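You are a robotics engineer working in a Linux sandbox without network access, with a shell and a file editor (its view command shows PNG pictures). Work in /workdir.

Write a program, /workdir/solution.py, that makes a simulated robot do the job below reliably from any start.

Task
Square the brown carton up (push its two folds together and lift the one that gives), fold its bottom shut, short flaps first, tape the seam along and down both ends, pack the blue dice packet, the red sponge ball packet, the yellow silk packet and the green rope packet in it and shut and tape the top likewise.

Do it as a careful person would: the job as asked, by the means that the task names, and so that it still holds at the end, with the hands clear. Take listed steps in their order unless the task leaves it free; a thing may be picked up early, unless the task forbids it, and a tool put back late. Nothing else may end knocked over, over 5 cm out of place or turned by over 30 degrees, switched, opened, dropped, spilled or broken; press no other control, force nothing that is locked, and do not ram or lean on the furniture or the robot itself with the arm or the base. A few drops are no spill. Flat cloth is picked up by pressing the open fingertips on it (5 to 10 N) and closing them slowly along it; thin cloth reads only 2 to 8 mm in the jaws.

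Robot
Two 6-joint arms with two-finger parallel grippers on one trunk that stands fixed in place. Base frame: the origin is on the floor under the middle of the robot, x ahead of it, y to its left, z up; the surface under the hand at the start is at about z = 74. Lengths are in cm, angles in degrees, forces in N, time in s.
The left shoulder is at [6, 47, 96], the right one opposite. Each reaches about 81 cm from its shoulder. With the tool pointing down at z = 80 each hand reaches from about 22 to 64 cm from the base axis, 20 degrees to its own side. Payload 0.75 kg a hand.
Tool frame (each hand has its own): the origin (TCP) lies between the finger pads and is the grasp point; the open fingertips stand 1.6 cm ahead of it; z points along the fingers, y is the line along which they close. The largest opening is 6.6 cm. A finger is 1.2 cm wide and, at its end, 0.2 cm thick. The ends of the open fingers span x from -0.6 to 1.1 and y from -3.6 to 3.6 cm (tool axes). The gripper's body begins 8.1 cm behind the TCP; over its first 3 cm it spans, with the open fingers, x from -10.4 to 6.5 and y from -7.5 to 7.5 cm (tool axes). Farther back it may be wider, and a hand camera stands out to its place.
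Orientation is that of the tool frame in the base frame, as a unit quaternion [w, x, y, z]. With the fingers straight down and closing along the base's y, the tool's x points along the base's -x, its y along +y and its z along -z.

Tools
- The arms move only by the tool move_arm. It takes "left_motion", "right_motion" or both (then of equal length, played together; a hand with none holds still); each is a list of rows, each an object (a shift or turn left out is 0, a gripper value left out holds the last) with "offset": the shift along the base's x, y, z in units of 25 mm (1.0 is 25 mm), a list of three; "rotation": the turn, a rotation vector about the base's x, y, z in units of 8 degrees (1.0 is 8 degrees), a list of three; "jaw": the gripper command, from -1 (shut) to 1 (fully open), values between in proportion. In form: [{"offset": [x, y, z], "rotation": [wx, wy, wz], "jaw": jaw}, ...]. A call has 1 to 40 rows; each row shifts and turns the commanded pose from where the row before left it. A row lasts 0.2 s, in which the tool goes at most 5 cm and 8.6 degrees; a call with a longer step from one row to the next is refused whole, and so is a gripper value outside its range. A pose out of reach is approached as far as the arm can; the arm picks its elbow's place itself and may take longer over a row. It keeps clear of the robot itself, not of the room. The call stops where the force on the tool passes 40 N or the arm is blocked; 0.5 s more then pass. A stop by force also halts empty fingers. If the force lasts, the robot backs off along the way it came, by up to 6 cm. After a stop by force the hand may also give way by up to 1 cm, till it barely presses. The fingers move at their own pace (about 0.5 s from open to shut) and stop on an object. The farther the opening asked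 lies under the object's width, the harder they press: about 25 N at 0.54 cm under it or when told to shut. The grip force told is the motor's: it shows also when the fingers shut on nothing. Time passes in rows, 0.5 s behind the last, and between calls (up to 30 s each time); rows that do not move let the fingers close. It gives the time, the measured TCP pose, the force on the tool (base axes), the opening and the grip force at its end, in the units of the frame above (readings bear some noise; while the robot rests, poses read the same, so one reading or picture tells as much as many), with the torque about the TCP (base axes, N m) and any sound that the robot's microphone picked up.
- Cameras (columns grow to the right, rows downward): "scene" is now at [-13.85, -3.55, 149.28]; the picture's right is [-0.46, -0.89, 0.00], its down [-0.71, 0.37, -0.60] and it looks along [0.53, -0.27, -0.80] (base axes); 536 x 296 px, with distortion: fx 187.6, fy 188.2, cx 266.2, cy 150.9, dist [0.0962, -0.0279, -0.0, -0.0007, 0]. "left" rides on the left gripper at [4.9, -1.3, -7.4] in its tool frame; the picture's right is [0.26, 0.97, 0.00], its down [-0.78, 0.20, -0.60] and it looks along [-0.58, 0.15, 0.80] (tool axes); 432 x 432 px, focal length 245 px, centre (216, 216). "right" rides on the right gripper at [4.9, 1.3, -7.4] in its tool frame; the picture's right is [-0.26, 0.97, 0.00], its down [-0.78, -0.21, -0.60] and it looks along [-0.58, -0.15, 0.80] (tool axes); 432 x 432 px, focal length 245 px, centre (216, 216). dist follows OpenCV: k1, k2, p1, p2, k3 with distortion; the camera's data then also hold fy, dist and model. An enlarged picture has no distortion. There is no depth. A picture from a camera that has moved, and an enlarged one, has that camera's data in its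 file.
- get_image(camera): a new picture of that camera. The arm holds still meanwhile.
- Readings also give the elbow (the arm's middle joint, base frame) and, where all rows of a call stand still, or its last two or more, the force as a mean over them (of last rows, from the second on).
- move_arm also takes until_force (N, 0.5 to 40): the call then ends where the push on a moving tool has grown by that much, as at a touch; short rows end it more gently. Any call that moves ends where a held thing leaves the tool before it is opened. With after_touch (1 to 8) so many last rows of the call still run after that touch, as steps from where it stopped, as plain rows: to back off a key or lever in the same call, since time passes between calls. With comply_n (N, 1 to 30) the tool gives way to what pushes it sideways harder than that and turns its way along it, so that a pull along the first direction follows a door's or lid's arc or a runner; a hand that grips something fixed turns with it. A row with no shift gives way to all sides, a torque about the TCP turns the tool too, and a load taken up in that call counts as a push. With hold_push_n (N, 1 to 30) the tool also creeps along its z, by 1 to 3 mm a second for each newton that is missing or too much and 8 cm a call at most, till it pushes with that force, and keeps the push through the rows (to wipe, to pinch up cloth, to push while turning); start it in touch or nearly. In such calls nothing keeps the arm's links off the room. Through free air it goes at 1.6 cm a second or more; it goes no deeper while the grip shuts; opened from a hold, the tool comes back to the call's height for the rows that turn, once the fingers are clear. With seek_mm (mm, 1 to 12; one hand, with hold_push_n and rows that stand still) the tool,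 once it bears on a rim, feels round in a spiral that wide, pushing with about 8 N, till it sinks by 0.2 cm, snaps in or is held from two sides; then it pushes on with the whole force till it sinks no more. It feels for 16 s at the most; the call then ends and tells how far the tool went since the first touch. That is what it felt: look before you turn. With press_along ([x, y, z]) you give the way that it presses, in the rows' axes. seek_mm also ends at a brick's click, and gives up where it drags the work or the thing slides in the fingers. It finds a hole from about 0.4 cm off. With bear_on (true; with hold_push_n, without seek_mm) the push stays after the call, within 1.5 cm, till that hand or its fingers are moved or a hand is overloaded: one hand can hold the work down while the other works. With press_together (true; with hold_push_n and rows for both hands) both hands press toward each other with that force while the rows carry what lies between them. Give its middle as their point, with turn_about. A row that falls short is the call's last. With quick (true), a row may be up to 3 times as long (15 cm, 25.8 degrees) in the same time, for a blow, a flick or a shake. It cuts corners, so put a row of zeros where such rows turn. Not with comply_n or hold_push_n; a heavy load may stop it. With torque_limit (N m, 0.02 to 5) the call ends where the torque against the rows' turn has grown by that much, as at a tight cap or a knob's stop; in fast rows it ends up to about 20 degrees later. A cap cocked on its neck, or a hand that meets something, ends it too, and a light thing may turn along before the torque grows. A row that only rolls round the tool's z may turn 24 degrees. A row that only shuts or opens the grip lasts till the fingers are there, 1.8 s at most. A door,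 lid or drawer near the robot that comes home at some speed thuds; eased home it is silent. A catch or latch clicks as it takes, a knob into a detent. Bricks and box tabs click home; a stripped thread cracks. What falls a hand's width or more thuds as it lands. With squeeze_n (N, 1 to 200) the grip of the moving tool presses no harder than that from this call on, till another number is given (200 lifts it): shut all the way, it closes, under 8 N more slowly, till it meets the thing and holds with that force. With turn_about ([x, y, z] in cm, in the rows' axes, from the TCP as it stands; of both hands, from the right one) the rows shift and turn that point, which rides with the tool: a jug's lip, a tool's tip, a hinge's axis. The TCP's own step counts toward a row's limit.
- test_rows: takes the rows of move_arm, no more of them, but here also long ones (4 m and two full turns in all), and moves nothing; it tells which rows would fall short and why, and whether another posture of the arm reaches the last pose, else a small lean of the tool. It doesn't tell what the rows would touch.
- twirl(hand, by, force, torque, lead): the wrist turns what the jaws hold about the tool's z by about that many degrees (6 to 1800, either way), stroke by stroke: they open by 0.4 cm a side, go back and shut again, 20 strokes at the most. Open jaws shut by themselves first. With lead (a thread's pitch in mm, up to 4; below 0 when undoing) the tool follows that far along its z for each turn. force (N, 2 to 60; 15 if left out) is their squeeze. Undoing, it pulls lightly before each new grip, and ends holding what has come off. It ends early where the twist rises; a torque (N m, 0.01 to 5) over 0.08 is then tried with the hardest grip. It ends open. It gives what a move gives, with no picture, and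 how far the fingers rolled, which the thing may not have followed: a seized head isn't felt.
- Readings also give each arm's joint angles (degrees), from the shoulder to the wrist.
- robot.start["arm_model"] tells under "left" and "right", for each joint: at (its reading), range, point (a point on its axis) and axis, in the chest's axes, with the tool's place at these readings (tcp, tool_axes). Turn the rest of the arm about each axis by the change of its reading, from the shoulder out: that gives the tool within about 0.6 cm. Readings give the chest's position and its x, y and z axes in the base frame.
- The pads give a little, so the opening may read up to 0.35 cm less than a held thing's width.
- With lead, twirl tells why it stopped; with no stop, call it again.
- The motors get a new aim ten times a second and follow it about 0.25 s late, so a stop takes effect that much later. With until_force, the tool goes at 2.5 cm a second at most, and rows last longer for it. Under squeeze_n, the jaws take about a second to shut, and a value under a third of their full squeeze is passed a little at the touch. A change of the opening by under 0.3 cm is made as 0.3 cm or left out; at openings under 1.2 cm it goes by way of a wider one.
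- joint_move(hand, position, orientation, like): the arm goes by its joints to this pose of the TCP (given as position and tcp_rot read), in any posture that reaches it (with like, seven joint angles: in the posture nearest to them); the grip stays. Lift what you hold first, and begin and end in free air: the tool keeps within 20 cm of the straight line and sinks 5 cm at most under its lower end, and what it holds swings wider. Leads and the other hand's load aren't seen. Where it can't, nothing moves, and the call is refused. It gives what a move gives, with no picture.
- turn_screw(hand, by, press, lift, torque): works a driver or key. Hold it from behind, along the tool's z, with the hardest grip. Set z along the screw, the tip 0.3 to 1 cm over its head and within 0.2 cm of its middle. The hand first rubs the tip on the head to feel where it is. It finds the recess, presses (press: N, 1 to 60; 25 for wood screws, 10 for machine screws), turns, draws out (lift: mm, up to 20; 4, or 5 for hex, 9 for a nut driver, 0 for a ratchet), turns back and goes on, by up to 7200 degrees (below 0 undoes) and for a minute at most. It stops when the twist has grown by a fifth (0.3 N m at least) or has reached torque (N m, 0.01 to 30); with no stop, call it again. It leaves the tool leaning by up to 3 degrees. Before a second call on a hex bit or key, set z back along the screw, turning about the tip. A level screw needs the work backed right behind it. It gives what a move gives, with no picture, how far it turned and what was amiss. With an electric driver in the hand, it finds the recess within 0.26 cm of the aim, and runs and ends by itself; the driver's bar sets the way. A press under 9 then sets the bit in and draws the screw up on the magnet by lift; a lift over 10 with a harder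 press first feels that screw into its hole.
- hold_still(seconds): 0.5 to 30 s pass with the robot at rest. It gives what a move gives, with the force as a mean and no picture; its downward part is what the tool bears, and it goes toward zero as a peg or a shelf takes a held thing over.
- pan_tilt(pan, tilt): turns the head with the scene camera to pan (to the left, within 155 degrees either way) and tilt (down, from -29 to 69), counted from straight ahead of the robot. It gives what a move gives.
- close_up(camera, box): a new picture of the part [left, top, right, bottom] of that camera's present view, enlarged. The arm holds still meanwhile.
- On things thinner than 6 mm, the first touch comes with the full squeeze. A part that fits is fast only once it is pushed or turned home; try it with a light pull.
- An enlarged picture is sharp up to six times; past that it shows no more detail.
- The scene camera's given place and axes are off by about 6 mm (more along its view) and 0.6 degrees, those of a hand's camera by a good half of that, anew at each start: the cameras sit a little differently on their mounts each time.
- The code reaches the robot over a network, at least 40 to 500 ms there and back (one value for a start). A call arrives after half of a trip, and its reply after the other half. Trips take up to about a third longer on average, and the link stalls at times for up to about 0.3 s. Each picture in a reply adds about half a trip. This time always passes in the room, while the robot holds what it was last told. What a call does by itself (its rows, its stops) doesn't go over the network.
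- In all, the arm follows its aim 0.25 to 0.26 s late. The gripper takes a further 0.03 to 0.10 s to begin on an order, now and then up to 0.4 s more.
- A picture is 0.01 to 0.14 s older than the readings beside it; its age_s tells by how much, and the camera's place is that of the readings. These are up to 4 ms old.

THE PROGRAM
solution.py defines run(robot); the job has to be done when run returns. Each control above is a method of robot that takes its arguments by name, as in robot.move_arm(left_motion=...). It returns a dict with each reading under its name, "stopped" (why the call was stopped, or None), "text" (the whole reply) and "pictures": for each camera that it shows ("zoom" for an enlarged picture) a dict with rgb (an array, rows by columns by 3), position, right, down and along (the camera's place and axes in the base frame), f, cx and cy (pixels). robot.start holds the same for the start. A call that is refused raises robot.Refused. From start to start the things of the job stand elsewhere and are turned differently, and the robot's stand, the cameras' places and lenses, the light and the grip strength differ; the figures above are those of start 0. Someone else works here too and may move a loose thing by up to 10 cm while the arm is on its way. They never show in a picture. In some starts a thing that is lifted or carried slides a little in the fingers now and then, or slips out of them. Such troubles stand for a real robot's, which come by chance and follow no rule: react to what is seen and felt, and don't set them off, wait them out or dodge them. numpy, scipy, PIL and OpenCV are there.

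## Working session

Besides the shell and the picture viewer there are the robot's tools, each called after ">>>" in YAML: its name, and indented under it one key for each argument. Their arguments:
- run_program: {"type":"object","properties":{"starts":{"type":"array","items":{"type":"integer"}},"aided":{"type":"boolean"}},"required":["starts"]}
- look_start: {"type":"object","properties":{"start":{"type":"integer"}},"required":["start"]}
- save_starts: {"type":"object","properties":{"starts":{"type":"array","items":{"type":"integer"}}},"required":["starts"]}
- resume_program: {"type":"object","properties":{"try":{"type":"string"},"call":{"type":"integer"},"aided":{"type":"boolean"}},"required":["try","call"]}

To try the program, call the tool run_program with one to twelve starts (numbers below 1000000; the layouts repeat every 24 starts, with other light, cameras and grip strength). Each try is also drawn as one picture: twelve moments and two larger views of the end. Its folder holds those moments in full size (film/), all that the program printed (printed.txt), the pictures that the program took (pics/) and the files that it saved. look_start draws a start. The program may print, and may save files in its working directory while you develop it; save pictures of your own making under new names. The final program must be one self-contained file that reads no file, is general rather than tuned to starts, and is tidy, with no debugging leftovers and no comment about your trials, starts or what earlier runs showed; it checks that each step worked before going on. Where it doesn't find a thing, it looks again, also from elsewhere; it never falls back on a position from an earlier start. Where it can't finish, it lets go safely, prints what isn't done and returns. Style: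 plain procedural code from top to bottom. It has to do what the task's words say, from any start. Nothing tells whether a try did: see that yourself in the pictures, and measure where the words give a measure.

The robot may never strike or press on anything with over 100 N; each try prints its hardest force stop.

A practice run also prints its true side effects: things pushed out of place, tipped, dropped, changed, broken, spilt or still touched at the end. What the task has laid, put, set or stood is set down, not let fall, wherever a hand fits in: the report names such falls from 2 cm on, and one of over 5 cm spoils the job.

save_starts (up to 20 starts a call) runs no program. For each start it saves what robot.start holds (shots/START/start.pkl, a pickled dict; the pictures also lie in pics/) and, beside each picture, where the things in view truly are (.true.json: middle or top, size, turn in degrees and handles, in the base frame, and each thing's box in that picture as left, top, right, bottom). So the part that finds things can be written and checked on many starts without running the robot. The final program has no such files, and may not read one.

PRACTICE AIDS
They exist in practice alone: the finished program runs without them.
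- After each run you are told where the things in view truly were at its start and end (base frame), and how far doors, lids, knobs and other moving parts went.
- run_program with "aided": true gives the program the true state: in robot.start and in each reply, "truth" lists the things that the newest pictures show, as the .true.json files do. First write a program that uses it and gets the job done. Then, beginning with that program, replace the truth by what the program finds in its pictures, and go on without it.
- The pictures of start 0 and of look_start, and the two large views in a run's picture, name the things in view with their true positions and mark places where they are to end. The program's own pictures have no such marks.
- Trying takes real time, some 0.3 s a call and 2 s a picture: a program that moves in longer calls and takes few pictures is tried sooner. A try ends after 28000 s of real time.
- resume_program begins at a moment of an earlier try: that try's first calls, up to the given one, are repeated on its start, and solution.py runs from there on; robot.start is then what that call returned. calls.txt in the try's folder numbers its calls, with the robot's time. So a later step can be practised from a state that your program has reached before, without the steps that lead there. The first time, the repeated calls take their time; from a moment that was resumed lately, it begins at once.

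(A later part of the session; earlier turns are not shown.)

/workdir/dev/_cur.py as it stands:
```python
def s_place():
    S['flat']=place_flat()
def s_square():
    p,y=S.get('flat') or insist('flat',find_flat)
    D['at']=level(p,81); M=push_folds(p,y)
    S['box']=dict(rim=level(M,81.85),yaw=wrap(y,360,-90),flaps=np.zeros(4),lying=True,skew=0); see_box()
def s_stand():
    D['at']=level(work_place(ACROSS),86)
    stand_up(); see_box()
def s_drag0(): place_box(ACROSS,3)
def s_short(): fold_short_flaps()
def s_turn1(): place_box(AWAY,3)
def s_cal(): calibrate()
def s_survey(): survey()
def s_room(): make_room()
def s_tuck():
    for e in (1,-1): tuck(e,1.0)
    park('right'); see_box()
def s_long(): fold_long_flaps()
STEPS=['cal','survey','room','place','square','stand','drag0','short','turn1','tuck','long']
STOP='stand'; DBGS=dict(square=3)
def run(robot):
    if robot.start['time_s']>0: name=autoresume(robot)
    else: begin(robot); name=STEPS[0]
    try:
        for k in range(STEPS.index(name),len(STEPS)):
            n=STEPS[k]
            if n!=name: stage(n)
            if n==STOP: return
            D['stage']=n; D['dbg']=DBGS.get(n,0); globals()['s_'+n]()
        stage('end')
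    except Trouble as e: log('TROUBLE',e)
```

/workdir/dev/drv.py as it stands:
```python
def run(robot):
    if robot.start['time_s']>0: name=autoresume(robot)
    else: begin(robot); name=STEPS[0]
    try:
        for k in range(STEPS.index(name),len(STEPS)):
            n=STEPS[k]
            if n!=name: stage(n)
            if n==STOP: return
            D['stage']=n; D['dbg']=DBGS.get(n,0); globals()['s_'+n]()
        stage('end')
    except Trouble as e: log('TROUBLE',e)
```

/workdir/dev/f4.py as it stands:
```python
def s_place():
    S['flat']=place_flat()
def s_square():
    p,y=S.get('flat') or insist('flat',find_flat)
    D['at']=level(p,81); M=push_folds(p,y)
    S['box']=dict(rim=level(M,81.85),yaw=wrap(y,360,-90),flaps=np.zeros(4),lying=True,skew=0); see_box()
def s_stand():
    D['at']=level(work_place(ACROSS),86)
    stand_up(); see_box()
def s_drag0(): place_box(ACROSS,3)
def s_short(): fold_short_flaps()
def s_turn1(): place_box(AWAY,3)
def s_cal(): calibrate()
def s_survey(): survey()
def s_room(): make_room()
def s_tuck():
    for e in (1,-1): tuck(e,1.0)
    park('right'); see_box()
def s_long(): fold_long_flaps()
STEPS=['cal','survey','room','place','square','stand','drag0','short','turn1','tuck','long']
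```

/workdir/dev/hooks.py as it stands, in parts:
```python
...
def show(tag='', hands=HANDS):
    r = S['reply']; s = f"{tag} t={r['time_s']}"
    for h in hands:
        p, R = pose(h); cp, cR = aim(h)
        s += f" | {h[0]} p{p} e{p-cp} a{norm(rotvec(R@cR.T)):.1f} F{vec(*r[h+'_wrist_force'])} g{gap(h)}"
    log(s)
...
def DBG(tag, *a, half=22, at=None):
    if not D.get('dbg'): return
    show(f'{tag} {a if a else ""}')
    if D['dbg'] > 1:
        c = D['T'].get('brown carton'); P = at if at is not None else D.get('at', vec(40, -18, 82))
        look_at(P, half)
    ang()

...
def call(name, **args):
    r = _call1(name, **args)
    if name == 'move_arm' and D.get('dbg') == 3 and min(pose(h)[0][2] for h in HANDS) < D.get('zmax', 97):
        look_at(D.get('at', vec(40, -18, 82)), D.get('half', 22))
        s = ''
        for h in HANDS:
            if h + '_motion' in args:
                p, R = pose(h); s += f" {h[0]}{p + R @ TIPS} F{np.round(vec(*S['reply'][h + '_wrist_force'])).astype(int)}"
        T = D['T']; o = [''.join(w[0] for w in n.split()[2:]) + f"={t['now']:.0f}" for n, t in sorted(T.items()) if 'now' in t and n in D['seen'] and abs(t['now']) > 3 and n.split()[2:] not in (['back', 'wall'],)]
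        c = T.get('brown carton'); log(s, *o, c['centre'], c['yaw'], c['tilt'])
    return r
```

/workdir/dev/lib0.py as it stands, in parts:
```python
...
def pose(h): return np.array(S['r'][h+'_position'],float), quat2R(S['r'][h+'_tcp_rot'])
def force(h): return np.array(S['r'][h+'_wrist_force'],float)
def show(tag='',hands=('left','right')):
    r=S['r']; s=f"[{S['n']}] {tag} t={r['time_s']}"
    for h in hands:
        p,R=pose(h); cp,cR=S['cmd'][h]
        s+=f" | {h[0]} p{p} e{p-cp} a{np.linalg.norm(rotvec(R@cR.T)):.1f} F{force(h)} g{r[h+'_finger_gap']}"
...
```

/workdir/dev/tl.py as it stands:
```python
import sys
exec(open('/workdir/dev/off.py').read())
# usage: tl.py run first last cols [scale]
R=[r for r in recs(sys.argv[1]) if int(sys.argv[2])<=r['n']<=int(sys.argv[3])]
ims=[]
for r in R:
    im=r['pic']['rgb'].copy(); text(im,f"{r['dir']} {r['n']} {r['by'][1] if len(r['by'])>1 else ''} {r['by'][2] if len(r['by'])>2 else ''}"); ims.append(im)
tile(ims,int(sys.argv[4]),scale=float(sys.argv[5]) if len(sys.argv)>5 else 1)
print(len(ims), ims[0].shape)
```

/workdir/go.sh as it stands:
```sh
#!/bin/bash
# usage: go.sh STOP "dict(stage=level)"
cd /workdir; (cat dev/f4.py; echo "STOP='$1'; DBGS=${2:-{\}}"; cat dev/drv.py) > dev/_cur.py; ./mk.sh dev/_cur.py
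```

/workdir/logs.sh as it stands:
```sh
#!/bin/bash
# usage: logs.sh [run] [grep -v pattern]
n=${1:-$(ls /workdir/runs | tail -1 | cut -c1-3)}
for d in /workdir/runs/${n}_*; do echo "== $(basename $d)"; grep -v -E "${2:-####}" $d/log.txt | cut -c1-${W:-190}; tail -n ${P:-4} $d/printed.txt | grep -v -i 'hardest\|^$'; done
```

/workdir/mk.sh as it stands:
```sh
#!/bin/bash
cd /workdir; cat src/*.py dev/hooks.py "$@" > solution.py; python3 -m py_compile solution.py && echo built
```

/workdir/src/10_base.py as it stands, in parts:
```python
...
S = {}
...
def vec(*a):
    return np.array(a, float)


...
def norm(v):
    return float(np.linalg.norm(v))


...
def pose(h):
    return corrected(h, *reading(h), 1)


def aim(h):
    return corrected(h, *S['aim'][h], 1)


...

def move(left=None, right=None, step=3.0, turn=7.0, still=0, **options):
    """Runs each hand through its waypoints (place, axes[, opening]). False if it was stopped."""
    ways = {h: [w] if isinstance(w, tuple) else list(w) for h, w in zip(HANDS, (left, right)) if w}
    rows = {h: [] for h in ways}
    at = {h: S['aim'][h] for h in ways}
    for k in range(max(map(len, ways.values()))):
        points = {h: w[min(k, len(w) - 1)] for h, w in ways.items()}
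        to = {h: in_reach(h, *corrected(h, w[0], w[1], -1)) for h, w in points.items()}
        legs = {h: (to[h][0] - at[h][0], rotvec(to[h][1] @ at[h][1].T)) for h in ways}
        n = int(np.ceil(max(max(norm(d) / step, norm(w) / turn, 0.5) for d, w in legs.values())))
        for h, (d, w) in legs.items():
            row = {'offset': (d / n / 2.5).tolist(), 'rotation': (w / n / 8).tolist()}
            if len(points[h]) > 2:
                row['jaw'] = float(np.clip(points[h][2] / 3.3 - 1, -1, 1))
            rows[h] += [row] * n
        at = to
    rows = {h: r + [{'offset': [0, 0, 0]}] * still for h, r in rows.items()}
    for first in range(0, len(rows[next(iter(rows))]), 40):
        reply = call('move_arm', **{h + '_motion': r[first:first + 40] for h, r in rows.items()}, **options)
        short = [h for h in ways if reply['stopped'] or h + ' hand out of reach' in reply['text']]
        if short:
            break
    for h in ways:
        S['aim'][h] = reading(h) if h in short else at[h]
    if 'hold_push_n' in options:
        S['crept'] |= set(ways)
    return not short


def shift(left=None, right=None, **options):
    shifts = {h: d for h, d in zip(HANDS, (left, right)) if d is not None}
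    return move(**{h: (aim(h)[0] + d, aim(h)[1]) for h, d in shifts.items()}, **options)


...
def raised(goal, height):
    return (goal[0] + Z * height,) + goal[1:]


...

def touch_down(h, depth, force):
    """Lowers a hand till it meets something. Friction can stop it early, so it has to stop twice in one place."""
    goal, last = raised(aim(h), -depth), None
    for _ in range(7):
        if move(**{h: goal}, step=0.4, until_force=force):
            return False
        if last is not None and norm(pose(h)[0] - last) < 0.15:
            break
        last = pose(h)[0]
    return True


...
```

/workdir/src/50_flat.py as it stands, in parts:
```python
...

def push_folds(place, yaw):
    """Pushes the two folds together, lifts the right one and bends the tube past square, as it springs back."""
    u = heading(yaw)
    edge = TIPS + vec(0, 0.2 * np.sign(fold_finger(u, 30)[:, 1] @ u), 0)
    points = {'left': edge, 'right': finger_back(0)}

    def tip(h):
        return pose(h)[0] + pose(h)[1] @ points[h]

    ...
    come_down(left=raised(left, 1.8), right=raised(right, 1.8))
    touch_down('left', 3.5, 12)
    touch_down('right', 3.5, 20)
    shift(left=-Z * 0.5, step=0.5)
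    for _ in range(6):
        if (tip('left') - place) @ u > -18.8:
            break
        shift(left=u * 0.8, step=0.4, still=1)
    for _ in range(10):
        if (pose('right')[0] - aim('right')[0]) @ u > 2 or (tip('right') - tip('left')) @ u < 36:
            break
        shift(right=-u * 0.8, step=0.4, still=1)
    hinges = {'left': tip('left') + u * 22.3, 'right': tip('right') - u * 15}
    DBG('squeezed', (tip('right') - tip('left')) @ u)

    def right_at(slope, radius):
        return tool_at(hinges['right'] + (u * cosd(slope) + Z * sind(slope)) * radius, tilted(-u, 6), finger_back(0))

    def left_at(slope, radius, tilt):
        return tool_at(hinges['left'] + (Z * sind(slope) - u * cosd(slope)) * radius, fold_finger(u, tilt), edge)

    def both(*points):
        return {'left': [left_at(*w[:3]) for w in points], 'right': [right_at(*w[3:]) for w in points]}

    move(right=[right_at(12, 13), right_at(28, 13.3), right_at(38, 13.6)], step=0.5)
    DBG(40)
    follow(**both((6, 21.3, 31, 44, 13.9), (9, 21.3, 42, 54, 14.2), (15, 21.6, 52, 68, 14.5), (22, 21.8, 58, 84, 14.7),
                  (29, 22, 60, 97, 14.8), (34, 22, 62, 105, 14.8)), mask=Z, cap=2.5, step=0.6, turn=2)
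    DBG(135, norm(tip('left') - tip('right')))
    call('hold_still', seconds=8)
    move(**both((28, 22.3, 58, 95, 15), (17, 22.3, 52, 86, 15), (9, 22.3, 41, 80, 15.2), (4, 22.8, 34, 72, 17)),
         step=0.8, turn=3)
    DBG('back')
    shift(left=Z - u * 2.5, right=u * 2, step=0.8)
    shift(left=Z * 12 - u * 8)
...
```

```bash
cd /workdir && python3 dev/tl.py 067_start7 105 115 3 0.8; awk '/ck square/,/ck stand/' runs/056_start9/log.txt runs/057_start9/log.txt| cut -c1-220; grep -l "squeez\|def square" runs/*/solution.py | head -20
```

```text
7 (294, 536, 3)
[102] #### ck square t=157.5
[110] touch left True tip z 74.37
[112] touch right True tip z 74.29
[121] squeezed (np.float64(37.12907874704626),) t=188.6 | l p[38.5 -9.8 75.8] e[2.5 1.5 0.5] a2.1 F[-3.7 14.3  8.7] g0.0 | r p[ 32.9 -47.9  76. ] e[ 0.1 -2.2 -0. ] a2.9 F[ -2.1 -19.3   3. ] g6.58
[122]      A bbf=0 btf=0 bw=178 fbf=0 ftf=0 lbf=0 ltf=0 lw=2 rbf=-0 [36.3, -21.6, 74.2] -97.0 0
[123] 13  t=192.5 | l p[38.7 -9.7 75.8] e[2.7 1.6 0.5] a2.2 F[-2.5 14.6  8.3] g0.0 | r p[ 32.5 -47.4  78.4] e[-0.3 -2.  -0.4] a4.3 F[ -3.4 -16.9  -6.4] g6.58
[124]      A bbf=0 btf=0 bw=169 fbf=0 ftf=1 lbf=0 ltf=-0 lw=11 rbf=-0 [36.3, -21.5, 74.2] -98.0 1
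[125] 28  t=195.1 | l p[38.8 -9.6 75.8] e[2.7 1.7 0.5] a2.2 F[-1.3 13.3  8.1] g0.0 | r p[ 32.7 -46.1  82.2] e[-0.2 -2.2 -0.4] a4.4 F[ -4.3 -16.4  -2.4] g6.58
[126]      A bbf=0 btf=0 bw=154 fbf=0 ftf=1 lbf=0 ltf=-0 lw=26 rbf=-0 [36.3, -21.5, 74.2] -98.0 0
[127]   STOP row 15 (right hand):  at 40 N  move push_folds
[127] 72  t=198.8 | l p[38.8 -9.5 75.8] e[2.7 1.7 0.5] a2.2 F[-7.6  9.9  1.4] g0.0 | r p[ 33.5 -41.3  87.9] e[0. 0. 0.] a0.0 F[5.7 1.4 0.3] g6.58
[128]      A bbf=0 btf=0 bw=125 fbf=0 ftf=1 lbf=0 ltf=-0 lw=55 rbf=-0 [36.4, -21.6, 74.2] -97.0 0
[129]   STOP row 11 (right hand):  at 41 N  move push_folds
[129] 100  t=201.8 | l p[39.8 -8.2 75.8] e[0. 0. 0.] a0.0 F[-7.4  9.9  1.5] g0.0 | r p[ 34.4 -38.8  88.8] e[0. 0. 0.] a0.0 F[5.4 1.2 1.3] g6.58
[130]      A bbf=0 btf=0 bw=120 fbf=1 ftf=1 lbf=0 ltf=-0 lw=60 rbf=-0 [37.3, -20.4, 74.3] -98.0 1
[132] off  t=206.1 | l p[41.2  6.2 89.3] e[ 0.3 -0.5 -0.5] a0.3 F[11.9 -8.7 -5. ] g0.0 | r p[ 34.3 -38.9  88.7] e[-0.1 -0.  -0.1] a0.2 F[3.4 0.5 1. ] g6.58
[133]      A bbf=0 btf=0 bw=122 fbf=1 ftf=1 lbf=0 ltf=-0 lw=58 rbf=-0 [37.3, -20.2, 74.2] -98.0 0
[134]   STOP row 27 (right hand):  at 40 N  move push_folds
[134]   MOVED stock tray [53.2  3.7 74.6] [60.7, 16.7, 74.6] hand 19 ['<module>', 'run', 'push_folds', 'move']
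[134] 147  t=212.4 | l p[41.1  6.3 89.3] e[ 0.2 -0.4 -0.5] a0.4 F[-4.1  3.  -1. ] g0.0 | r p[ 34.5 -24.   83.5] e[0. 0. 0.] a0.0 F[ 8.5  8.7 -5.8] g6.58
[135]      A bbf=0 btf=0 bw=158 fbf=1 ftf=-0 lbf=0 ltf=2 lw=22 rbf=-0 [39.8, -0.6, 74.2] -101.0 0
[141]      A bbf=0 btf=0 bw=158 fbf=1 ftf=-0 lbf=0 ltf=2 lw=22 rbf=-0 [39.8, -0.6, 74.2] -101.0 0
[141] #### ck stand t=227.7
runs/020_start21/solution.py
runs/056_start9/solution.py
runs/057_start9/solution.py
runs/058_start9/solution.py
runs/059_start9/solution.py
runs/060_start9/solution.py
runs/061_start9/solution.py
runs/062_start9/solution.py
runs/063_start9/solution.py
runs/064_start9/solution.py
runs/065_start9/solution.py
runs/066_start21/solution.py
runs/066_start4/solution.py
runs/066_start7/solution.py
runs/067_start7/solution.py
```

View /workdir/view/a.png

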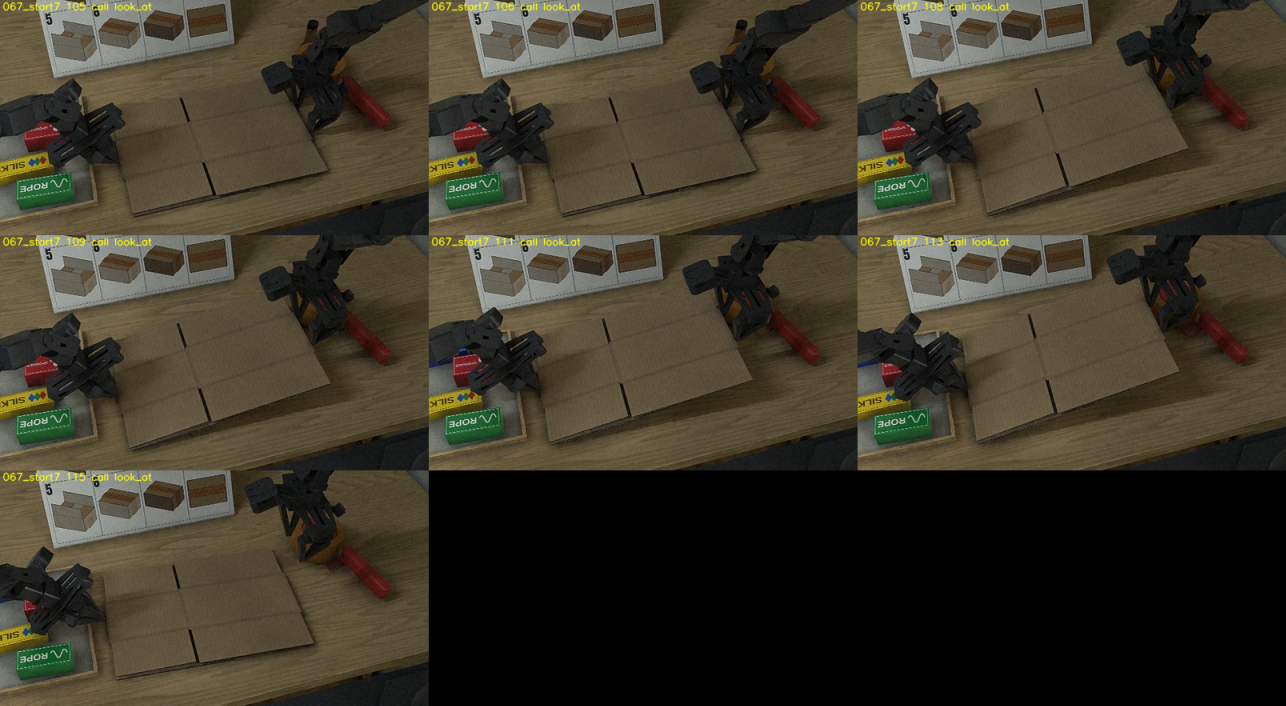

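```bash
cd /workdir && python3 - <<'E'
s=open('src/10_base.py').read()
s=s.replace('''def move(left=None''','''def force(h):
    return vec(*S['reply'][h + '_wrist_force'])


def move(left=None''',1)
s=s.replace("def touch_down(h, depth, force):","def touch_down(h, depth, push):").replace("until_force=force)","until_force=push)")
open('src/10_base.py','w').write(s)
s=open('src/50_flat.py').read()
s=s.replace("def push_folds(place, yaw):","def push_folds(place, yaw, squeeze):")
s=s.replace('''    for _ in range(10):
        if (pose('right')[0] - aim('right')[0]) @ u > 2 or (tip('right') - tip('left')) @ u < 36:
            break
        shift(right=-u * 0.8, step=0.4, still=1)
    hinges = {'left': tip('left') + u * 22.3, 'right': tip('right') - u * 15}
    DBG('squeezed', (tip('right') - tip('left')) @ u)
''','''    for _ in range(14):
        if force('right') @ u > squeeze or norm(tip('right') - tip('left')) < 35:
            break
        shift(right=-u * 0.8, step=0.4, still=1)
    hinges = {'left': tip('left') + u * 22.3, 'right': tip('right') - u * 15}
    span, lag = norm(tip('right') - tip('left')), (pose('right')[0] - aim('right')[0]) @ u
    DBG('squeezed', span, lag)
''')
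s=s.replace('''    move(right=[right_at(12, 13), right_at(28, 13.3), right_at(38, 13.6)], step=0.5)
    DBG(40)
''','''    move(right=[raised(aim('right'), 3), right_at(28, 14.2 - lag / 2), right_at(38, 13.6)], step=0.5)
    DBG(40, span - norm(tip('right') - tip('left')))
''')
open('src/50_flat.py','w').write(s)
s=open('dev/f4.py').read()
s=s.replace("push_folds(p,y)","push_folds(p,y,19)")
open('dev/f4.py','w').write(s)
s=open('dev/hooks.py').read()
s=s.replace("""show(f'{tag} {a if a else ""}')""","""show(f'{tag} {[np.round(x,1).tolist() if not isinstance(x,dict) else x for x in a] if a else ""}')""")
s=s.replace("D.get('zmax', 97)","D.get('zmax', 97) and not any(f.name in ('come_down','travel','touch_down') for f in traceback.extract_stack()[-6:])")
open('dev/hooks.py','w').write(s)
E
./go.sh stand "dict(square=3)"
```

```text
built
```

>>> resume_program:
  try: "066_start7"
  call: 69
  aided: true

```text
start 7: the program ran to its end; ended at 185 s after 63 calls; force stops 0; side effects: none; picture: runs/068_start7/film.png
truly, at the start (base frame, cm): brown carton middle [43.0, -17.0, 74.2], turned -90.0 degrees; blue dice packet middle [58.5, 12.1, 76.0], turned 92.0 degrees; brown carton inside top [38.5, -17.0, 81.8], turned -90.0 degrees; red sponge ball packet middle [51.8, 6.7, 76.5], turned 87.0 degrees; yellow silk packet middle [45.3, 11.9, 75.8], turned 91.0 degrees; green rope packet middle [39.0, 8.1, 76.3], turned 86.0 degrees; stock tray middle [48.9, 9.8, 74.6], turned 89.0 degrees; brown carton front bottom flap middle [34.1, -17.0, 74.2], turned to 0.0 degrees (shut 90.0, open 0.0); brown carton left bottom flap middle [34.5, -13.5, 74.8], turned to 0.0 degrees (shut 90.0, open 0.0); brown carton back bottom flap middle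 [34.1, -32.0, 75.1], turned to 0.0 degrees (shut 90.0, open 0.0); brown carton left wall middle [43.0, -13.5, 74.8], turned to 2.0 degrees (shut 90.0, open 0.0); brown carton back wall middle [43.0, -32.0, 75.1], turned to 178.0 degrees (shut 90.0, open 0.0); brown carton left top flap middle [51.5, -13.5, 74.8], turned to 0.0 degrees (shut 90.0, open 0.0); brown carton front top flap middle [51.9, -17.0, 74.2], turned to 0.0 degrees (shut 90.0, open 0.0); brown carton back top flap middle [51.9, -32.0, 75.1], turned to 0.0 degrees (shut 90.0, open 0.0)
truly, at the end (base frame, cm): brown carton middle [45.4, -16.1, 74.2], turned -89.0 degrees; blue dice packet middle [58.5, 12.1, 76.0], turned 92.0 degrees; red sponge ball packet middle [51.8, 6.7, 76.5], turned 87.0 degrees; yellow silk packet middle [45.3, 11.9, 75.8], turned 91.0 degrees; green rope packet middle [39.0, 8.1, 76.3], turned 86.0 degrees; brown carton right bottom flap middle [37.2, -27.3, 81.9], turned to 0.1 degrees (shut 90.0, open 0.0); brown carton right wall middle [45.7, -27.1, 81.9], turned to 91.1 degrees (shut 90.0, open 0.0); red tape gun middle [51.0, -53.0, 76.9], turned 10.0 degrees; brown carton back bottom flap middle [36.5, -16.0, 89.5], turned to 0.1 degrees (shut 90.0, open 0.0); brown carton back wall middle [45.4, -15.8, 89.5], turned to 88.9 degrees (shut 90.0, open 0.0); brown carton right top flap middle [54.1, -26.9, 81.9], turned to 0.2 degrees (shut 90.0, open 0.0)
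truly, parts that move: brown carton front bottom flap turns from 90 (shut) to 0 (open) degrees: 0 at the start, 0 to 0.6 on the way, 0.5 at the end; brown carton left bottom flap turns from 90 (shut) to 0 (open) degrees: 0 at the start, 0 to 0 on the way, 0 at the end; brown carton back bottom flap turns from 90 (shut) to 0 (open) degrees: 0 at the start, 0 to 0.1 on the way, 0.1 at the end; brown carton left wall turns from 90 (shut) to 0 (open) degrees: 2 at the start, 2 to 135 on the way, 91.1 at the end; brown carton back wall turns from 90 (shut) to 0 (open) degrees: 178 at the start, 45 to 178 on the way, 88.9 at the end; brown carton left top flap turns from 90 (shut) to 0 (open) degrees: 0 at the start, 0 to 0 on the way, 0 at the end; brown carton front top flap turns from 90 (shut) to 0 (open) degrees: 0 at the start, 0 to 0.4 on the way, 0.3 at the end; brown carton back top flap turns from 90 (shut) to 0 (open) degrees: 0 at the start, 0 to 0.1 on the way, 0.1 at the end
```

```bash
cd /workdir && ./logs.sh "" ' A '
```

```text
== 068_start7
[69] 067_start7 square 0.00
[76] touch left True tip z 73.45
[78] touch right True tip z 73.60
[80]  l[42.8 -4.5 73.5] F[-3  4  5] [43.0, -17.0, 74.2] -90.0 0
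[82]  l[43.2 -5.1 73.5] F[-13  16   6] [43.0, -17.0, 74.2] -90.0 0
[84]  l[43.3 -5.8 73.5] F[-14  17   5] [43.0, -17.1, 74.2] -90.0 0
[86]  r[ 43.6 -44.9  73.7] F[ 8 -3  1] [43.0, -17.2, 74.2] -90.0 0
[88]  r[ 43.5 -43.8  73.7] F[ 4 -3  0] [43.0, -17.1, 74.2] -90.0 0
[90]  r[ 43.5 -43.8  73.7] F[ 2 -5  1] [43.0, -17.1, 74.2] -90.0 0
[92]  r[ 43.5 -43.6  73.7] F[ 1 -8  1] [43.2, -16.9, 74.2] -90.0 0
[94]  r[ 43.4 -43.4  73.7] F[ -1 -10   0] [43.4, -16.7, 74.2] -91.0 0
[96]  r[ 43.5 -43.1  73.7] F[ -6 -14   3] [43.7, -16.4, 74.2] -91.0 0
[98]  r[ 43.5 -42.7  73.7] F[ -8 -16   3] [44.0, -16.1, 74.2] -92.0 0
[100]  r[ 43.6 -42.3  73.8] F[-10 -18   3] [44.4, -15.6, 74.2] -93.0 0
[102]  r[ 43.6 -42.   73.7] F[ -9 -18   4] [44.7, -15.3, 74.2] -93.0 0
[104]  r[ 43.9 -41.5  73.7] F[-10 -20   3] [45.1, -14.9, 74.2] -94.0 0
[104] squeezed [37.3, 4.6] t=144.3 | l p[46.5 -2.8 74.9] e[3.3 2.6 0.5] a2.9 F[-0.9 13.8  8.5] g0.0 | r p[ 43.9 -41.3  75.4] e[ 0.6 -4.6  0. ] a4.2 F[-10.5 -20.4   3.2] g6.6
[107]  r[ 44.1 -39.1  81.5] F[ 2 -7 -6] lw=34 [45.2, -14.9, 74.2] -94.0 0
[107] 40 [1.5] t=148.9 | l p[46.5 -2.7 74.9] e[3.4 2.6 0.5] a2.8 F[ 0.2 12.1  8. ] g0.0 | r p[ 44.2 -38.9  83.1] e[ 0.3 -1.8 -0.6] a3.3 F[ 1.9 -6.9 -5.5] g6.6
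[110]  l[46.8 -3.6 75.2] F[-10  14   3] r[ 44.2 -38.3  82.6] F[ 0 -7 -4] lw=44 [45.6, -14.9, 75.0] -95.0 5
[112]  l[46.7 -3.8 75.1] F[ 18 -14 -12] r[ 44.2 -36.3  85. ] F[ 0 -4 -5] lw=56 rw=56 [45.3, -15.1, 75.0] -95.0 4
[114]  l[46.5 -4.5 78.8] F[ 16 -12 -10] r[ 44.1 -33.1  87. ] F[ 0 -2 -6] lw=81 rw=81 [44.9, -15.5, 76.8] -95.0 14
[116]  l[46.4 -5.6 81.4] F[ 13 -11 -10] r[ 44.2 -28.9  89. ] F[-10  -6  -2] lw=105 rw=105 [45.1, -16.2, 78.5] -93.0 20
[118]  l[46.6 -6.1 83.6] F[ 0  1 -8] r[ 44.  -25.2  88.6] F[-9 -7 -1] lw=124 rw=124 [45.4, -16.1, 79.3] -90.0 28
[120]  l[46.8 -6.9 85.3] F[ 0  2 -9] r[ 44.1 -23.5  88.1] F[-11  -9  -1] lw=135 rw=135 [45.6, -16.4, 80.1] -91.0 33
[120] 135 [16.4] t=161.8 | l p[47.2 -5.5 86. ] e[ 0.6  0.8 -2.5] a2.9 F[-0.3  2.  -9.3] g0.0 | r p[ 44.1 -23.3  89.7] e[ 0.5 -0.8 -0.2] a1.3 F[-11.   -8.7  -1.4] g6.6
[124]  l[46.3 -3.2 75.4] F[-9 10  4] r[ 44.1 -31.7  89.3] F[12  4 -2] lw=91 rw=91 [45.4, -16.1, 74.2] -89.0 0
[124] back  t=175.5 | l p[46.6 -2.3 76.7] e[0.1 0.  0.4] a0.6 F[-9.  10.   4.1] g0.0 | r p[ 44.1 -31.5  90.9] e[ 0.3  0.1 -0.6] a0.9 F[11.9  4.3 -2. ] g6.6
[127]  l[45.9 -0.6 74.8] F[ 16 -15  -7] r[ 44.2 -33.6  89.4] F[13  4 -2] lw=91 rw=91 [45.4, -16.1, 74.2] -89.0 0
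[129]  l[46.3  6.7 87.5] F[ 14 -10  -3] lw=91 rw=91 [45.4, -16.1, 74.2] -89.0 0
[132] box [ 45.4 -16.   81.8] -89 [0. 0. 0. 0.] skew -1 tilt 0 z 81.8
[132] #### ck stand t=184.6
```

```bash
cd /workdir && sed -n '/^def push_folds/,$p' src/50_flat.py | head -70 && ./go.sh tuck "dict(square=1,short=1)"
```

```text
def push_folds(place, yaw, squeeze):
    """Pushes the two folds together, lifts the right one and bends the tube past square, as it springs back."""
    u = heading(yaw)
    edge = TIPS + vec(0, 0.2 * np.sign(fold_finger(u, 30)[:, 1] @ u), 0)
    points = {'left': edge, 'right': finger_back(0)}

    def tip(h):
        return pose(h)[0] + pose(h)[1] @ points[h]

    left = tool_at(level(place - u * 19.8, TABLE), fold_finger(u, 30), edge)
    right = tool_at(level(place + u * 20.2, TABLE), tilted(-u, 6), finger_back(0))
    travel(left=raised(left, 12) + (0,), right=raised(right, 12) + (6.6,))
    come_down(left=raised(left, 1.8), right=raised(right, 1.8))
    touch_down('left', 3.5, 12)
    touch_down('right', 3.5, 20)
    shift(left=-Z * 0.5, step=0.5)
    for _ in range(6):
        if (tip('left') - place) @ u > -18.8:
            break
        shift(left=u * 0.8, step=0.4, still=1)
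    for _ in range(14):
        if force('right') @ u > squeeze or norm(tip('right') - tip('left')) < 35:
            break
        shift(right=-u * 0.8, step=0.4, still=1)
    hinges = {'left': tip('left') + u * 22.3, 'right': tip('right') - u * 15}
    span, lag = norm(tip('right') - tip('left')), (pose('right')[0] - aim('right')[0]) @ u
    DBG('squeezed', span, lag)

    def right_at(slope, radius):
        return tool_at(hinges['right'] + (u * cosd(slope) + Z * sind(slope)) * radius, tilted(-u, 6), finger_back(0))

    def left_at(slope, radius, tilt):
        return tool_at(hinges['left'] + (Z * sind(slope) - u * cosd(slope)) * radius, fold_finger(u, tilt), edge)

    def both(*points):
        return {'left': [left_at(*w[:3]) for w in points], 'right': [right_at(*w[3:]) for w in points]}

    move(right=[raised(aim('right'), 3), right_at(28, 14.2 - lag / 2), right_at(38, 13.6)], step=0.5)
    DBG(40, span - norm(tip('right') - tip('left')))
    follow(**both((6, 21.3, 31, 44, 13.9), (9, 21.3, 42, 54, 14.2), (15, 21.6, 52, 68, 14.5), (22, 21.8, 58, 84, 14.7),
                  (29, 22, 60, 97, 14.8), (34, 22, 62, 105, 14.8)), mask=Z, cap=2.5, step=0.6, turn=2)
    DBG(135, norm(tip('left') - tip('right')))
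    call('hold_still', seconds=8)
    move(**both((28, 22.3, 58, 95, 15), (17, 22.3, 52, 86, 15), (9, 22.3, 41, 80, 15.2), (4, 22.8, 34, 72, 17)),
         step=0.8, turn=3)
    DBG('back')
    shift(left=Z - u * 2.5, right=u * 2, step=0.8)
    shift(left=Z * 12 - u * 8)
    park(*HANDS)
    return level(hinges['right'] - u * 11.2, TABLE)
built
```

>>> resume_program:
  try: "066_start21"
  call: 102
  aided: true

```text
start 21: the program ran to its end; ended at 536 s after 255 calls; force stops 0; side effects: none; picture: runs/069_start21/film.png
truly, at the start (base frame, cm): brown carton middle [37.4, -4.2, 74.2], turned -88.0 degrees; blue dice packet middle [34.2, 18.6, 76.0], turned -86.0 degrees; brown carton inside top [33.0, -4.3, 81.8], turned -88.0 degrees; red sponge ball packet middle [40.6, 24.2, 76.5], turned -91.0 degrees; yellow silk packet middle [47.3, 19.4, 75.8], turned -87.0 degrees; green rope packet middle [53.5, 23.5, 76.3], turned -92.0 degrees; brown carton left bottom flap middle [28.8, -1.0, 74.8], turned to 0.0 degrees (shut 90.0, open 0.0); brown carton front bottom flap middle [28.5, -4.5, 74.2], turned to 0.0 degrees (shut 90.0, open 0.0); stock tray middle [43.7, 21.3, 74.6], turned -89.0 degrees; brown carton left wall middle [37.3, -0.7, 74.8], turned to 2.0 degrees (shut 90.0, open 0.0); brown carton back bottom flap middle [29.1, -19.5, 75.1], turned to 0.0 degrees (shut 90.0, open 0.0); brown carton back wall middle [38.0, -19.2, 75.1], turned to 178.0 degrees (shut 90.0, open 0.0); brown carton left top flap middle [45.8, -0.4, 74.8], turned to 0.0 degrees (shut 90.0, open 0.0); brown carton front top flap middle [46.3, -3.9, 74.2], turned to 0.0 degrees (shut 90.0, open 0.0); brown carton back top flap middle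 [46.8, -18.8, 75.1], turned to 0.0 degrees (shut 90.0, open 0.0); red tape gun middle [44.3, -37.6, 76.9], turned 12.0 degrees
truly, at the end (base frame, cm): brown carton middle [40.6, -1.8, 74.2], turned -90.0 degrees; blue dice packet middle [34.2, 18.6, 76.0], turned -86.0 degrees; brown carton inside top [36.1, -1.8, 81.9], turned -90.0 degrees; red sponge ball packet middle [40.6, 24.2, 76.5], turned -91.0 degrees; yellow silk packet middle [47.3, 19.4, 75.8], turned -87.0 degrees; green rope packet middle [53.5, 23.5, 76.3], turned -92.0 degrees; red tape gun middle [44.7, -41.4, 76.9], turned 29.0 degrees; red t-shirt middle [59.4, 52.6, 79.0], its own corners (two of the hem, then the upper outer ends) [[55.1, 42.8, 74.6], [56.9, 46.0, 74.5], [63.4, 43.0, 77.4], [61.9, 43.0, 74.8]], the middle of its top edge [61.6, 58.4, 82.3], 12% lying open; brown carton right bottom flap middle [32.1, -20.3, 74.5], turned to 1.2 degrees (shut 90.0, open 0.0); washing basket middle [60.0, 53.0, 78.2], turned 180.0 degrees; brown carton right wall middle [40.6, -20.4, 74.4], turned to 2.0 degrees (shut 90.0, open 0.0); brown carton back bottom flap middle [31.7, -16.8, 75.2], turned to -1.3 degrees (shut 90.0, open 0.0); stock tray middle [43.7, 21.3, 74.6], turned -89.0 degrees
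truly, parts that move: brown carton left bottom flap turns from 90 (shut) to 0 (open) degrees: 0 at the start, 0 to 0.2 on the way, 0.2 at the end; brown carton front bottom flap turns from 90 (shut) to 0 (open) degrees: 0 at the start, -0.1 to 0 on the way, -0.1 at the end; brown carton left wall turns from 90 (shut) to 0 (open) degrees: 2 at the start, 2 to 2 on the way, 2 at the end; brown carton back bottom flap turns from 90 (shut) to 0 (open) degrees: 0 at the start, -1.3 to 0 on the way, -1.3 at the end; brown carton back wall turns from 90 (shut) to 0 (open) degrees: 178 at the start, 178 to 178 on the way, 178 at the end; brown carton left top flap turns from 90 (shut) to 0 (open) degrees: 0 at the start, -0.5 to 0 on the way, -0.5 at the end; brown carton front top flap turns from 90 (shut) to 0 (open) degrees: 0 at the start, 0 to 0.9 on the way, 0.8 at the end; brown carton back top flap turns from 90 (shut) to 0 (open) degrees: 0 at the start, -0.7 to 0 on the way, -0.7 at the end
```

>>> resume_program:
  try: "066_start4"
  call: 171
  aided: true

```text
start 4: the program ran to its end; ended at 461 s after 86 calls; force stops 0; side effects: none; picture: runs/070_start4/film.png
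truly, at the start (base frame, cm): blue dice packet middle [50.9, 4.5, 76.0], turned 3.0 degrees; brown carton inside top [34.7, -18.7, 81.8], turned -8.0 degrees; red sponge ball packet middle [45.3, 11.0, 76.5], turned -2.0 degrees; yellow silk packet middle [50.3, 17.6, 75.8], turned 2.0 degrees; green rope packet middle [46.2, 23.8, 76.3], turned -3.0 degrees; brown carton left bottom flap middle [30.7, -22.3, 74.8], turned to 0.0 degrees (shut 90.0, open 0.0); brown carton front bottom flap middle [34.1, -23.1, 74.2], turned to 0.0 degrees (shut 90.0, open 0.0); brown carton left wall middle [31.8, -13.9, 74.8], turned to 2.0 degrees (shut 90.0, open 0.0); brown carton back bottom flap middle [49.0, -25.1, 75.1], turned to 0.0 degrees (shut 90.0, open 0.0); brown carton back wall middle [50.2, -16.3, 75.1], turned to 178.0 degrees (shut 90.0, open 0.0); brown carton left top flap middle [33.0, -5.4, 74.8], turned to 0.0 degrees (shut 90.0, open 0.0); brown carton front top flap middle [36.5, -5.5, 74.2], turned to 0.0 degrees (shut 90.0, open 0.0); brown carton back top flap middle [51.3, -7.5, 75.1], turned to 0.0 degrees (shut 90.0, open 0.0); red tape gun middle [44.4, -43.8, 76.9], turned 17.0 degrees; stock tray middle [48.3, 14.0, 74.6], turned 0.0 degrees; carton leaflet middle [74.7, -12.8, 87.3], turned -89.0 degrees
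truly, at the end (base frame, cm): brown carton middle [37.8, -21.5, 86.6], turned -11.0 degrees; blue dice packet middle [50.9, 4.5, 76.0], turned 3.0 degrees; brown carton inside top [39.3, -14.0, 91.1], turned -11.0 degrees; red sponge ball packet middle [45.3, 11.0, 76.5], turned -2.0 degrees; yellow silk packet middle [50.3, 17.6, 75.8], turned 2.0 degrees; green rope packet middle [46.2, 23.8, 76.3], turned -3.0 degrees; brown carton front bottom flap middle [37.8, -21.5, 95.5], turned to -0.1 degrees (shut 90.0, open 0.0); red tape gun middle [44.5, -51.4, 76.9], turned 18.0 degrees; brown carton left bottom flap middle [31.5, -12.6, 93.7], turned to 51.2 degrees (shut 90.0, open 0.0); brown carton front top flap middle [37.9, -21.4, 77.8], turned to 1.3 degrees (shut 90.0, open 0.0); red t-shirt middle [59.4, 42.7, 79.0], its own corners (two of the hem, then the upper outer ends) [[55.1, 32.8, 74.6], [56.9, 36.0, 74.5], [63.4, 33.0, 77.4], [61.9, 33.0, 74.8]], the middle of its top edge [61.6, 48.5, 82.3], 12% lying open; brown carton right bottom flap middle [47.5, -15.4, 93.4], turned to 57.2 degrees (shut 90.0, open 0.0); brown carton left wall middle [28.6, -11.9, 86.6], turned to 87.2 degrees (shut 90.0, open 0.0); washing basket middle [60.0, 43.0, 78.2], turned -180.0 degrees; brown carton right wall middle [50.6, -16.1, 86.6], turned to 87.2 degrees (shut 90.0, open 0.0)
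truly, parts that move: brown carton left bottom flap turns from 90 (shut) to 0 (open) degrees: 0 at the start, 0 to 94.2 on the way, 51.2 at the end; brown carton front bottom flap turns from 90 (shut) to 0 (open) degrees: 0 at the start, -2.3 to 0.6 on the way, -0.1 at the end; brown carton left wall turns from 90 (shut) to 0 (open) degrees: 2 at the start, 2 to 135 on the way, 87.2 at the end; brown carton back bottom flap turns from 90 (shut) to 0 (open) degrees: 0 at the start, -2 to 0.6 on the way, 0.5 at the end; brown carton back wall turns from 90 (shut) to 0 (open) degrees: 178 at the start, 45 to 178 on the way, 92.8 at the end; brown carton left top flap turns from 90 (shut) to 0 (open) degrees: 0 at the start, 0 to 0 on the way, 0 at the end; brown carton front top flap turns from 90 (shut) to 0 (open) degrees: 0 at the start, 0 to 1.4 on the way, 1.3 at the end; brown carton back top flap turns from 90 (shut) to 0 (open) degrees: 0 at the start, -0.8 to 4.6 on the way, 0.4 at the end
```

```bash
cd /workdir && ./logs.sh 069 NONE; ./logs.sh 070 NONE
```

```text
== 069_start21
[102] 066_start21 square 0.10
[109] touch left True tip z 74.34
[111] touch right True tip z 74.19
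[120] squeezed [37.1, 3.2] t=171.0 | l p[37.4  6.9 75.7] e[0.8 0.6 0.5] a0.8 F[-5.5 13.2 12.9] g0.0 | r p[ 38.1 -31.5  75.9] e[ 0.6 -3.2  0. ] a1.5 F[-14.6 -23.   13.5] g6.53
[120]      A bbf=0 btf=0 bw=178 fbf=0 ftf=0 lbf=0 ltf=0 lw=2 rbf=-0 [36.5, -5.2, 74.3] -88.0 1
[121] 40 [0.1] t=175.4 | l p[37.6  7.  75.7] e[1.  0.7 0.5] a0.8 F[-4.9 11.5 12.4] g0.0 | r p[ 38.5 -30.5  83.2] e[ 0.6 -3.3 -1.1] a2.6 F[  0.6 -16.   -5.7] g6.55
[121]      A bbf=0 btf=-0 bw=178 fbf=0 ftf=1 lbf=0 ltf=-0 lw=2 rbf=-0 [36.8, -4.9, 76.5] -88.0 11
[125]   STOP row 5 (right hand): the arm was blocked; the commanded pose is now the measured call move
[125] 135 [37.1] t=182.1 | l p[41.6 11.1 80.2] e[0. 0. 0.] a0.0 F[ 0.7  0.7 -0.7] g0.0 | r p[ 40.7 -26.3  90.3] e[0. 0. 0.] a0.0 F[5.2 4.2 1.6] g6.58
[125]      A bbf=0 btf=-0 bw=178 fbf=0 ftf=1 lbf=0 ltf=-0 lw=2 rbf=-0 [40.4, -1.2, 81.0] -90.0 9
[127] back  t=197.2 | l p[37.3  7.5 77.4] e[-0.2  0.1  0.2] a0.4 F[-5.8  5.9  3.3] g0.0 | r p[ 37.9 -21.7  91.5] e[ 0.1  0.  -0.5] a0.4 F[ 9.   7.7 -2.9] g6.58
[127]      A bbf=-1 btf=-1 bw=178 fbf=-0 ftf=1 lbf=0 ltf=-0 lw=2 rbf=-0 [40.6, -1.8, 74.2] -90.0 0
[132] box [33.  -1.8 81.8] -90 [0. 0. 0. 0.] skew 0 tilt 0 z 74.2
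[132] #### ck stand t=205.1
[147] box [38.1 -9.3 91.6] -90 [ 0.   0.   0.  -1.3] skew -72 tilt 0 z 74.7
[147] #### ck drag0 t=235.1
[166] box [38.1 -9.3 91.6] -90 [ 0.   0.   0.  -1.3] skew -72 tilt 0 z 74.7
[185] box [38.1 -9.3 91.6] -90 [ 0.   0.   0.  -1.3] skew -72 tilt 0 z 74.7
[204] box [38.1 -9.3 91.6] -90 [ 0.   0.   0.  -1.3] skew -72 tilt 0 z 74.7
[223] box [38.1 -9.3 91.6] -90 [ 0.   0.   0.  -1.3] skew -72 tilt 0 z 74.7
[242] box [38.1 -9.3 91.6] -90 [ 0.   0.   0.  -1.3] skew -72 tilt 0 z 74.7
[242] #### ck short t=365.0
[243]   >> right row 24 (row 24: joint 5 at its end ; short by 0.7 cm and 4.0 degrees)
[247] short [{'left': 41, 'right': 41}] t=375.2 | l p[35.4  2.8 98.2] e[ 0.1 -0.4  0.3] a1.2 F[ 0.2 -1.5  5.4] g6.0 | r p[ 40.8 -21.4  98.3] e[-0.1  0.3 -0.6] a0.9 F[12.3  5.7  2.1] g6.0
[247]      A bbf=-1 btf=-1 bw=178 fbf=-0 ftf=1 lbf=0 ltf=-0 lw=2 rbf=-0 [40.6, -1.8, 74.2] -90.0 0
[250] 16  t=378.3 | l p[38.1  1.9 97.7] e[-0.2 -0.2 -0.2] a1.6 F[-5.1 11.4 -2. ] g6.0 | r p[ 38.2 -20.5  97.6] e[ 0.1 -0.1 -0.9] a1.1 F[15.7  7.4 -0.1] g6.0
[250]      A bbf=-1 btf=-1 bw=178 fbf=-0 ftf=1 lbf=0 ltf=-0 lw=2 rbf=-0 [40.6, -1.8, 74.2] -90.0 0
[253] 48  t=385.2 | l p[38.1 -0.4 96.2] e[-0.3 -0.1 -0.4] a1.4 F[-10.    9.7  -0.3] g6.0 | r p[ 38.1 -18.1  96. ] e[-0.1  0.3 -0.5] a1.4 F[11.2  4.7 -1.9] g6.0
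[253]      A bbf=-1 btf=-1 bw=178 fbf=-0 ftf=1 lbf=0 ltf=-0 lw=2 rbf=-0 [40.6, -1.8, 74.2] -90.0 0
[256] 84  t=388.3 | l p[38.2 -2.2 94.1] e[-0.  -0.1  0. ] a1.3 F[-0.2 -0.1  3.5] g6.0 | r p[ 38.1 -16.6  94. ] e[-0.2  0.1  0.4] a1.1 F[ 1.7 -0.5  4.5] g6.0
[256]      A bbf=-1 btf=-1 bw=178 fbf=-0 ftf=1 lbf=0 ltf=-0 lw=2 rbf=-0 [40.6, -1.8, 74.2] -90.0 0
[258] 112  t=390.3 | l p[37.9 -1.9 91.9] e[-0.2 -0.3  0.2] a1.7 F[ 1.  -1.3  4.4] g6.0 | r p[ 38.  -16.6  91.9] e[-0.2  0.3  0.4] a1.1 F[1.1 0.4 4.5] g6.0
[258]      A bbf=-1 btf=-1 bw=178 fbf=-0 ftf=1 lbf=0 ltf=-0 lw=2 rbf=-0 [40.6, -1.8, 74.2] -90.0 0
[262] box [38.1 -9.3 91.6] -90 [65.  65.   0.  -1.3] skew -72 tilt 0 z 74.7
[262] #### ck turn1 t=396.8
[281] box [38.1 -9.3 91.6] -90 [65.  65.   0.  -1.3] skew -72 tilt 0 z 74.7
[300] box [38.1 -9.3 91.6] -90 [65.  65.   0.  -1.3] skew -72 tilt 0 z 74.7
[319] box [38.1 -9.3 91.6] -90 [65.  65.   0.  -1.3] skew -72 tilt 0 z 74.7
[338] box [38.1 -9.3 91.6] -90 [65.  65.   0.  -1.3] skew -72 tilt 0 z 74.7
[357] box [38.1 -9.3 91.6] -90 [65.  65.   0.  -1.3] skew -72 tilt 0 z 74.7
[357] #### ck tuck t=535.5
== 070_start4
[171] 066_start4 square 0.19
[178] touch left True tip z 74.39
[180] touch right True tip z 74.32
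[189] squeezed [37.2, 2.5] t=325.9 | l p[35.8 -2.6 75.8] e[1.2 0.9 0.5] a1.2 F[-4.7 13.4 12. ] g0.0 | r p[ 35.1 -41.1  76. ] e[ 0.  -2.5 -0. ] a1.5 F[ -8.7 -20.5   5.5] g6.56
[189]      A bbf=0 btf=0 bw=178 fbf=0 ftf=0 lbf=0 ltf=0 lw=2 [34.3, -14.8, 74.2] -91.0 0
[190] 40 [1.6] t=330.2 | l p[35.8 -2.6 75.8] e[1.3 0.9 0.5] a0.9 F[-2.3 12.   9.9] g0.0 | r p[ 35.  -38.5  84. ] e[-0.1 -1.7 -0.4] a2.2 F[ -0.1 -10.3  -3.9] g6.56
[190]      A bbf=0 btf=0 bw=146 fbf=0 ftf=0 lbf=0 ltf=0 lw=34 [34.3, -14.9, 74.2] -91.0 0
[196] 135 [16.3] t=342.2 | l p[36.4 -5.3 87. ] e[ 0.5  0.8 -2.2] a2.5 F[ 0.2  2.5 -8.1] g0.0 | r p[ 34.9 -23.2  90.3] e[ 0.1 -0.9 -0.3] a0.9 F[-8.9 -9.9  1.5] g6.58
[196]      A bbf=0 btf=0 bw=45 fbf=0 ftf=0 lbf=0 ltf=0 lw=135 [34.4, -16.6, 80.0] -90.0 32
[198] back  t=355.8 | l p[36.  -1.8 77.6] e[0.1 0.2 0.3] a0.4 F[-8.7  9.6  4.5] g0.0 | r p[ 35.2 -31.2  91.8] e[ 0.3  0.2 -0.4] a0.8 F[10.1  5.1 -3.6] g6.58
[198]      A bbf=0 btf=0 bw=90 fbf=0 ftf=0 lbf=0 ltf=0 lw=90 [34.3, -15.8, 74.2] -89.0 0
[203] box [ 34.3 -15.8  81.8] -89 [0. 0. 0. 0.] skew 0 tilt 0 z 81.8
[203] #### ck stand t=364.4
[218] box [ 40.4 -13.4  91.6] -86 [0.  0.  0.6 0.5] skew 4 tilt 90 z 89.2
[218] #### ck drag0 t=397.2
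[218] #### ck short t=397.2
[223] short [{'left': 41, 'right': 41}] t=407.6 | l p[39.5  0.7 98.2] e[ 0.4 -0.3  0.6] a1.4 F[ 0.8 -1.   4.4] g6.0 | r p[ 41.2 -27.4  98.1] e[0.2 0.  0.1] a0.6 F[ 1.5 -1.1  4.1] g6.0
[223]      A bbf=1 btf=1 bw=94 fbf=0 ftf=1 lbf=0 ltf=0 lw=86 rbf=0 rtf=-0 rw=86 [32.7, -13.4, 86.6] -86.0 90
[226] 16  t=411.3 | l p[40.3 -1.7 97.7] e[ 1.2  0.9 -0. ] a1.3 F[-11.1  16.   -0.8] g6.0 | r p[ 41.4 -25.1  97.6] e[ 0.2 -1.  -0.3] a0.9 F[-9.6 -5.9 -0.3] g6.0
[226]      A bbf=1 btf=1 bw=94 fbf=0 ftf=1 lbf=11 ltf=0 lw=86 rbf=11 rtf=-0 rw=86 [32.8, -13.8, 86.6] -87.0 90
[229] 48  t=415.0 | l p[40.  -4.5 96.3] e[1.7 0.9 0.6] a0.6 F[2.6 4.1 6.4] g6.0 | r p[ 41.2 -22.5  95.9] e[ 0.8 -1.5 -0.2] a1.7 F[-3.7 -7.9  3.7] g5.99
[229]      A bbf=-0 btf=1 bw=94 fbf=-0 ftf=1 lbf=49 ltf=0 lw=86 rbf=46 rtf=-0 rw=86 [32.1, -13.9, 86.6] -84.0 90
[232] 84  t=419.1 | l p[40.5 -6.  94.2] e[2.  0.7 1.2] a0.6 F[ 4.   0.4 10. ] g6.01 | r p[ 40.7 -20.2  94.2] e[ 1.  -0.7  0.6] a1.9 F[ 3.3 -4.2 10.1] g5.99
[232]      A bbf=-2 btf=-0 bw=93 fbf=-2 ftf=1 lbf=84 ltf=0 lw=87 rbf=84 rtf=-0 rw=87 [32.2, -13.5, 86.6] -86.0 90
[234] 112  t=421.8 | l p[40.7 -6.1 93.3] e[ 1.2 -0.2  2. ] a1.9 F[ 7.8 -7.5 12.5] g6.0 | r p[ 41.  -20.7  92.3] e[0.1 0.6 0.8] a0.7 F[2.  2.5 7.2] g6.0
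[234]      A bbf=-1 btf=0 bw=93 fbf=-2 ftf=1 lbf=94 ltf=0 lw=87 rbf=111 rtf=-0 rw=87 [32.3, -13.5, 86.6] -86.0 90
[238] box [ 40.  -13.7  91.6] -86 [57.5 65.   0.5 -1.5] skew 3 tilt 90 z 89.2
[238] #### ck turn1 t=429.5
[257] box [ 39.3 -14.   91.6] -11 [57.2 51.2  0.5 -0.1] skew 3 tilt 90 z 86.6
[257] #### ck tuck t=460.7
```

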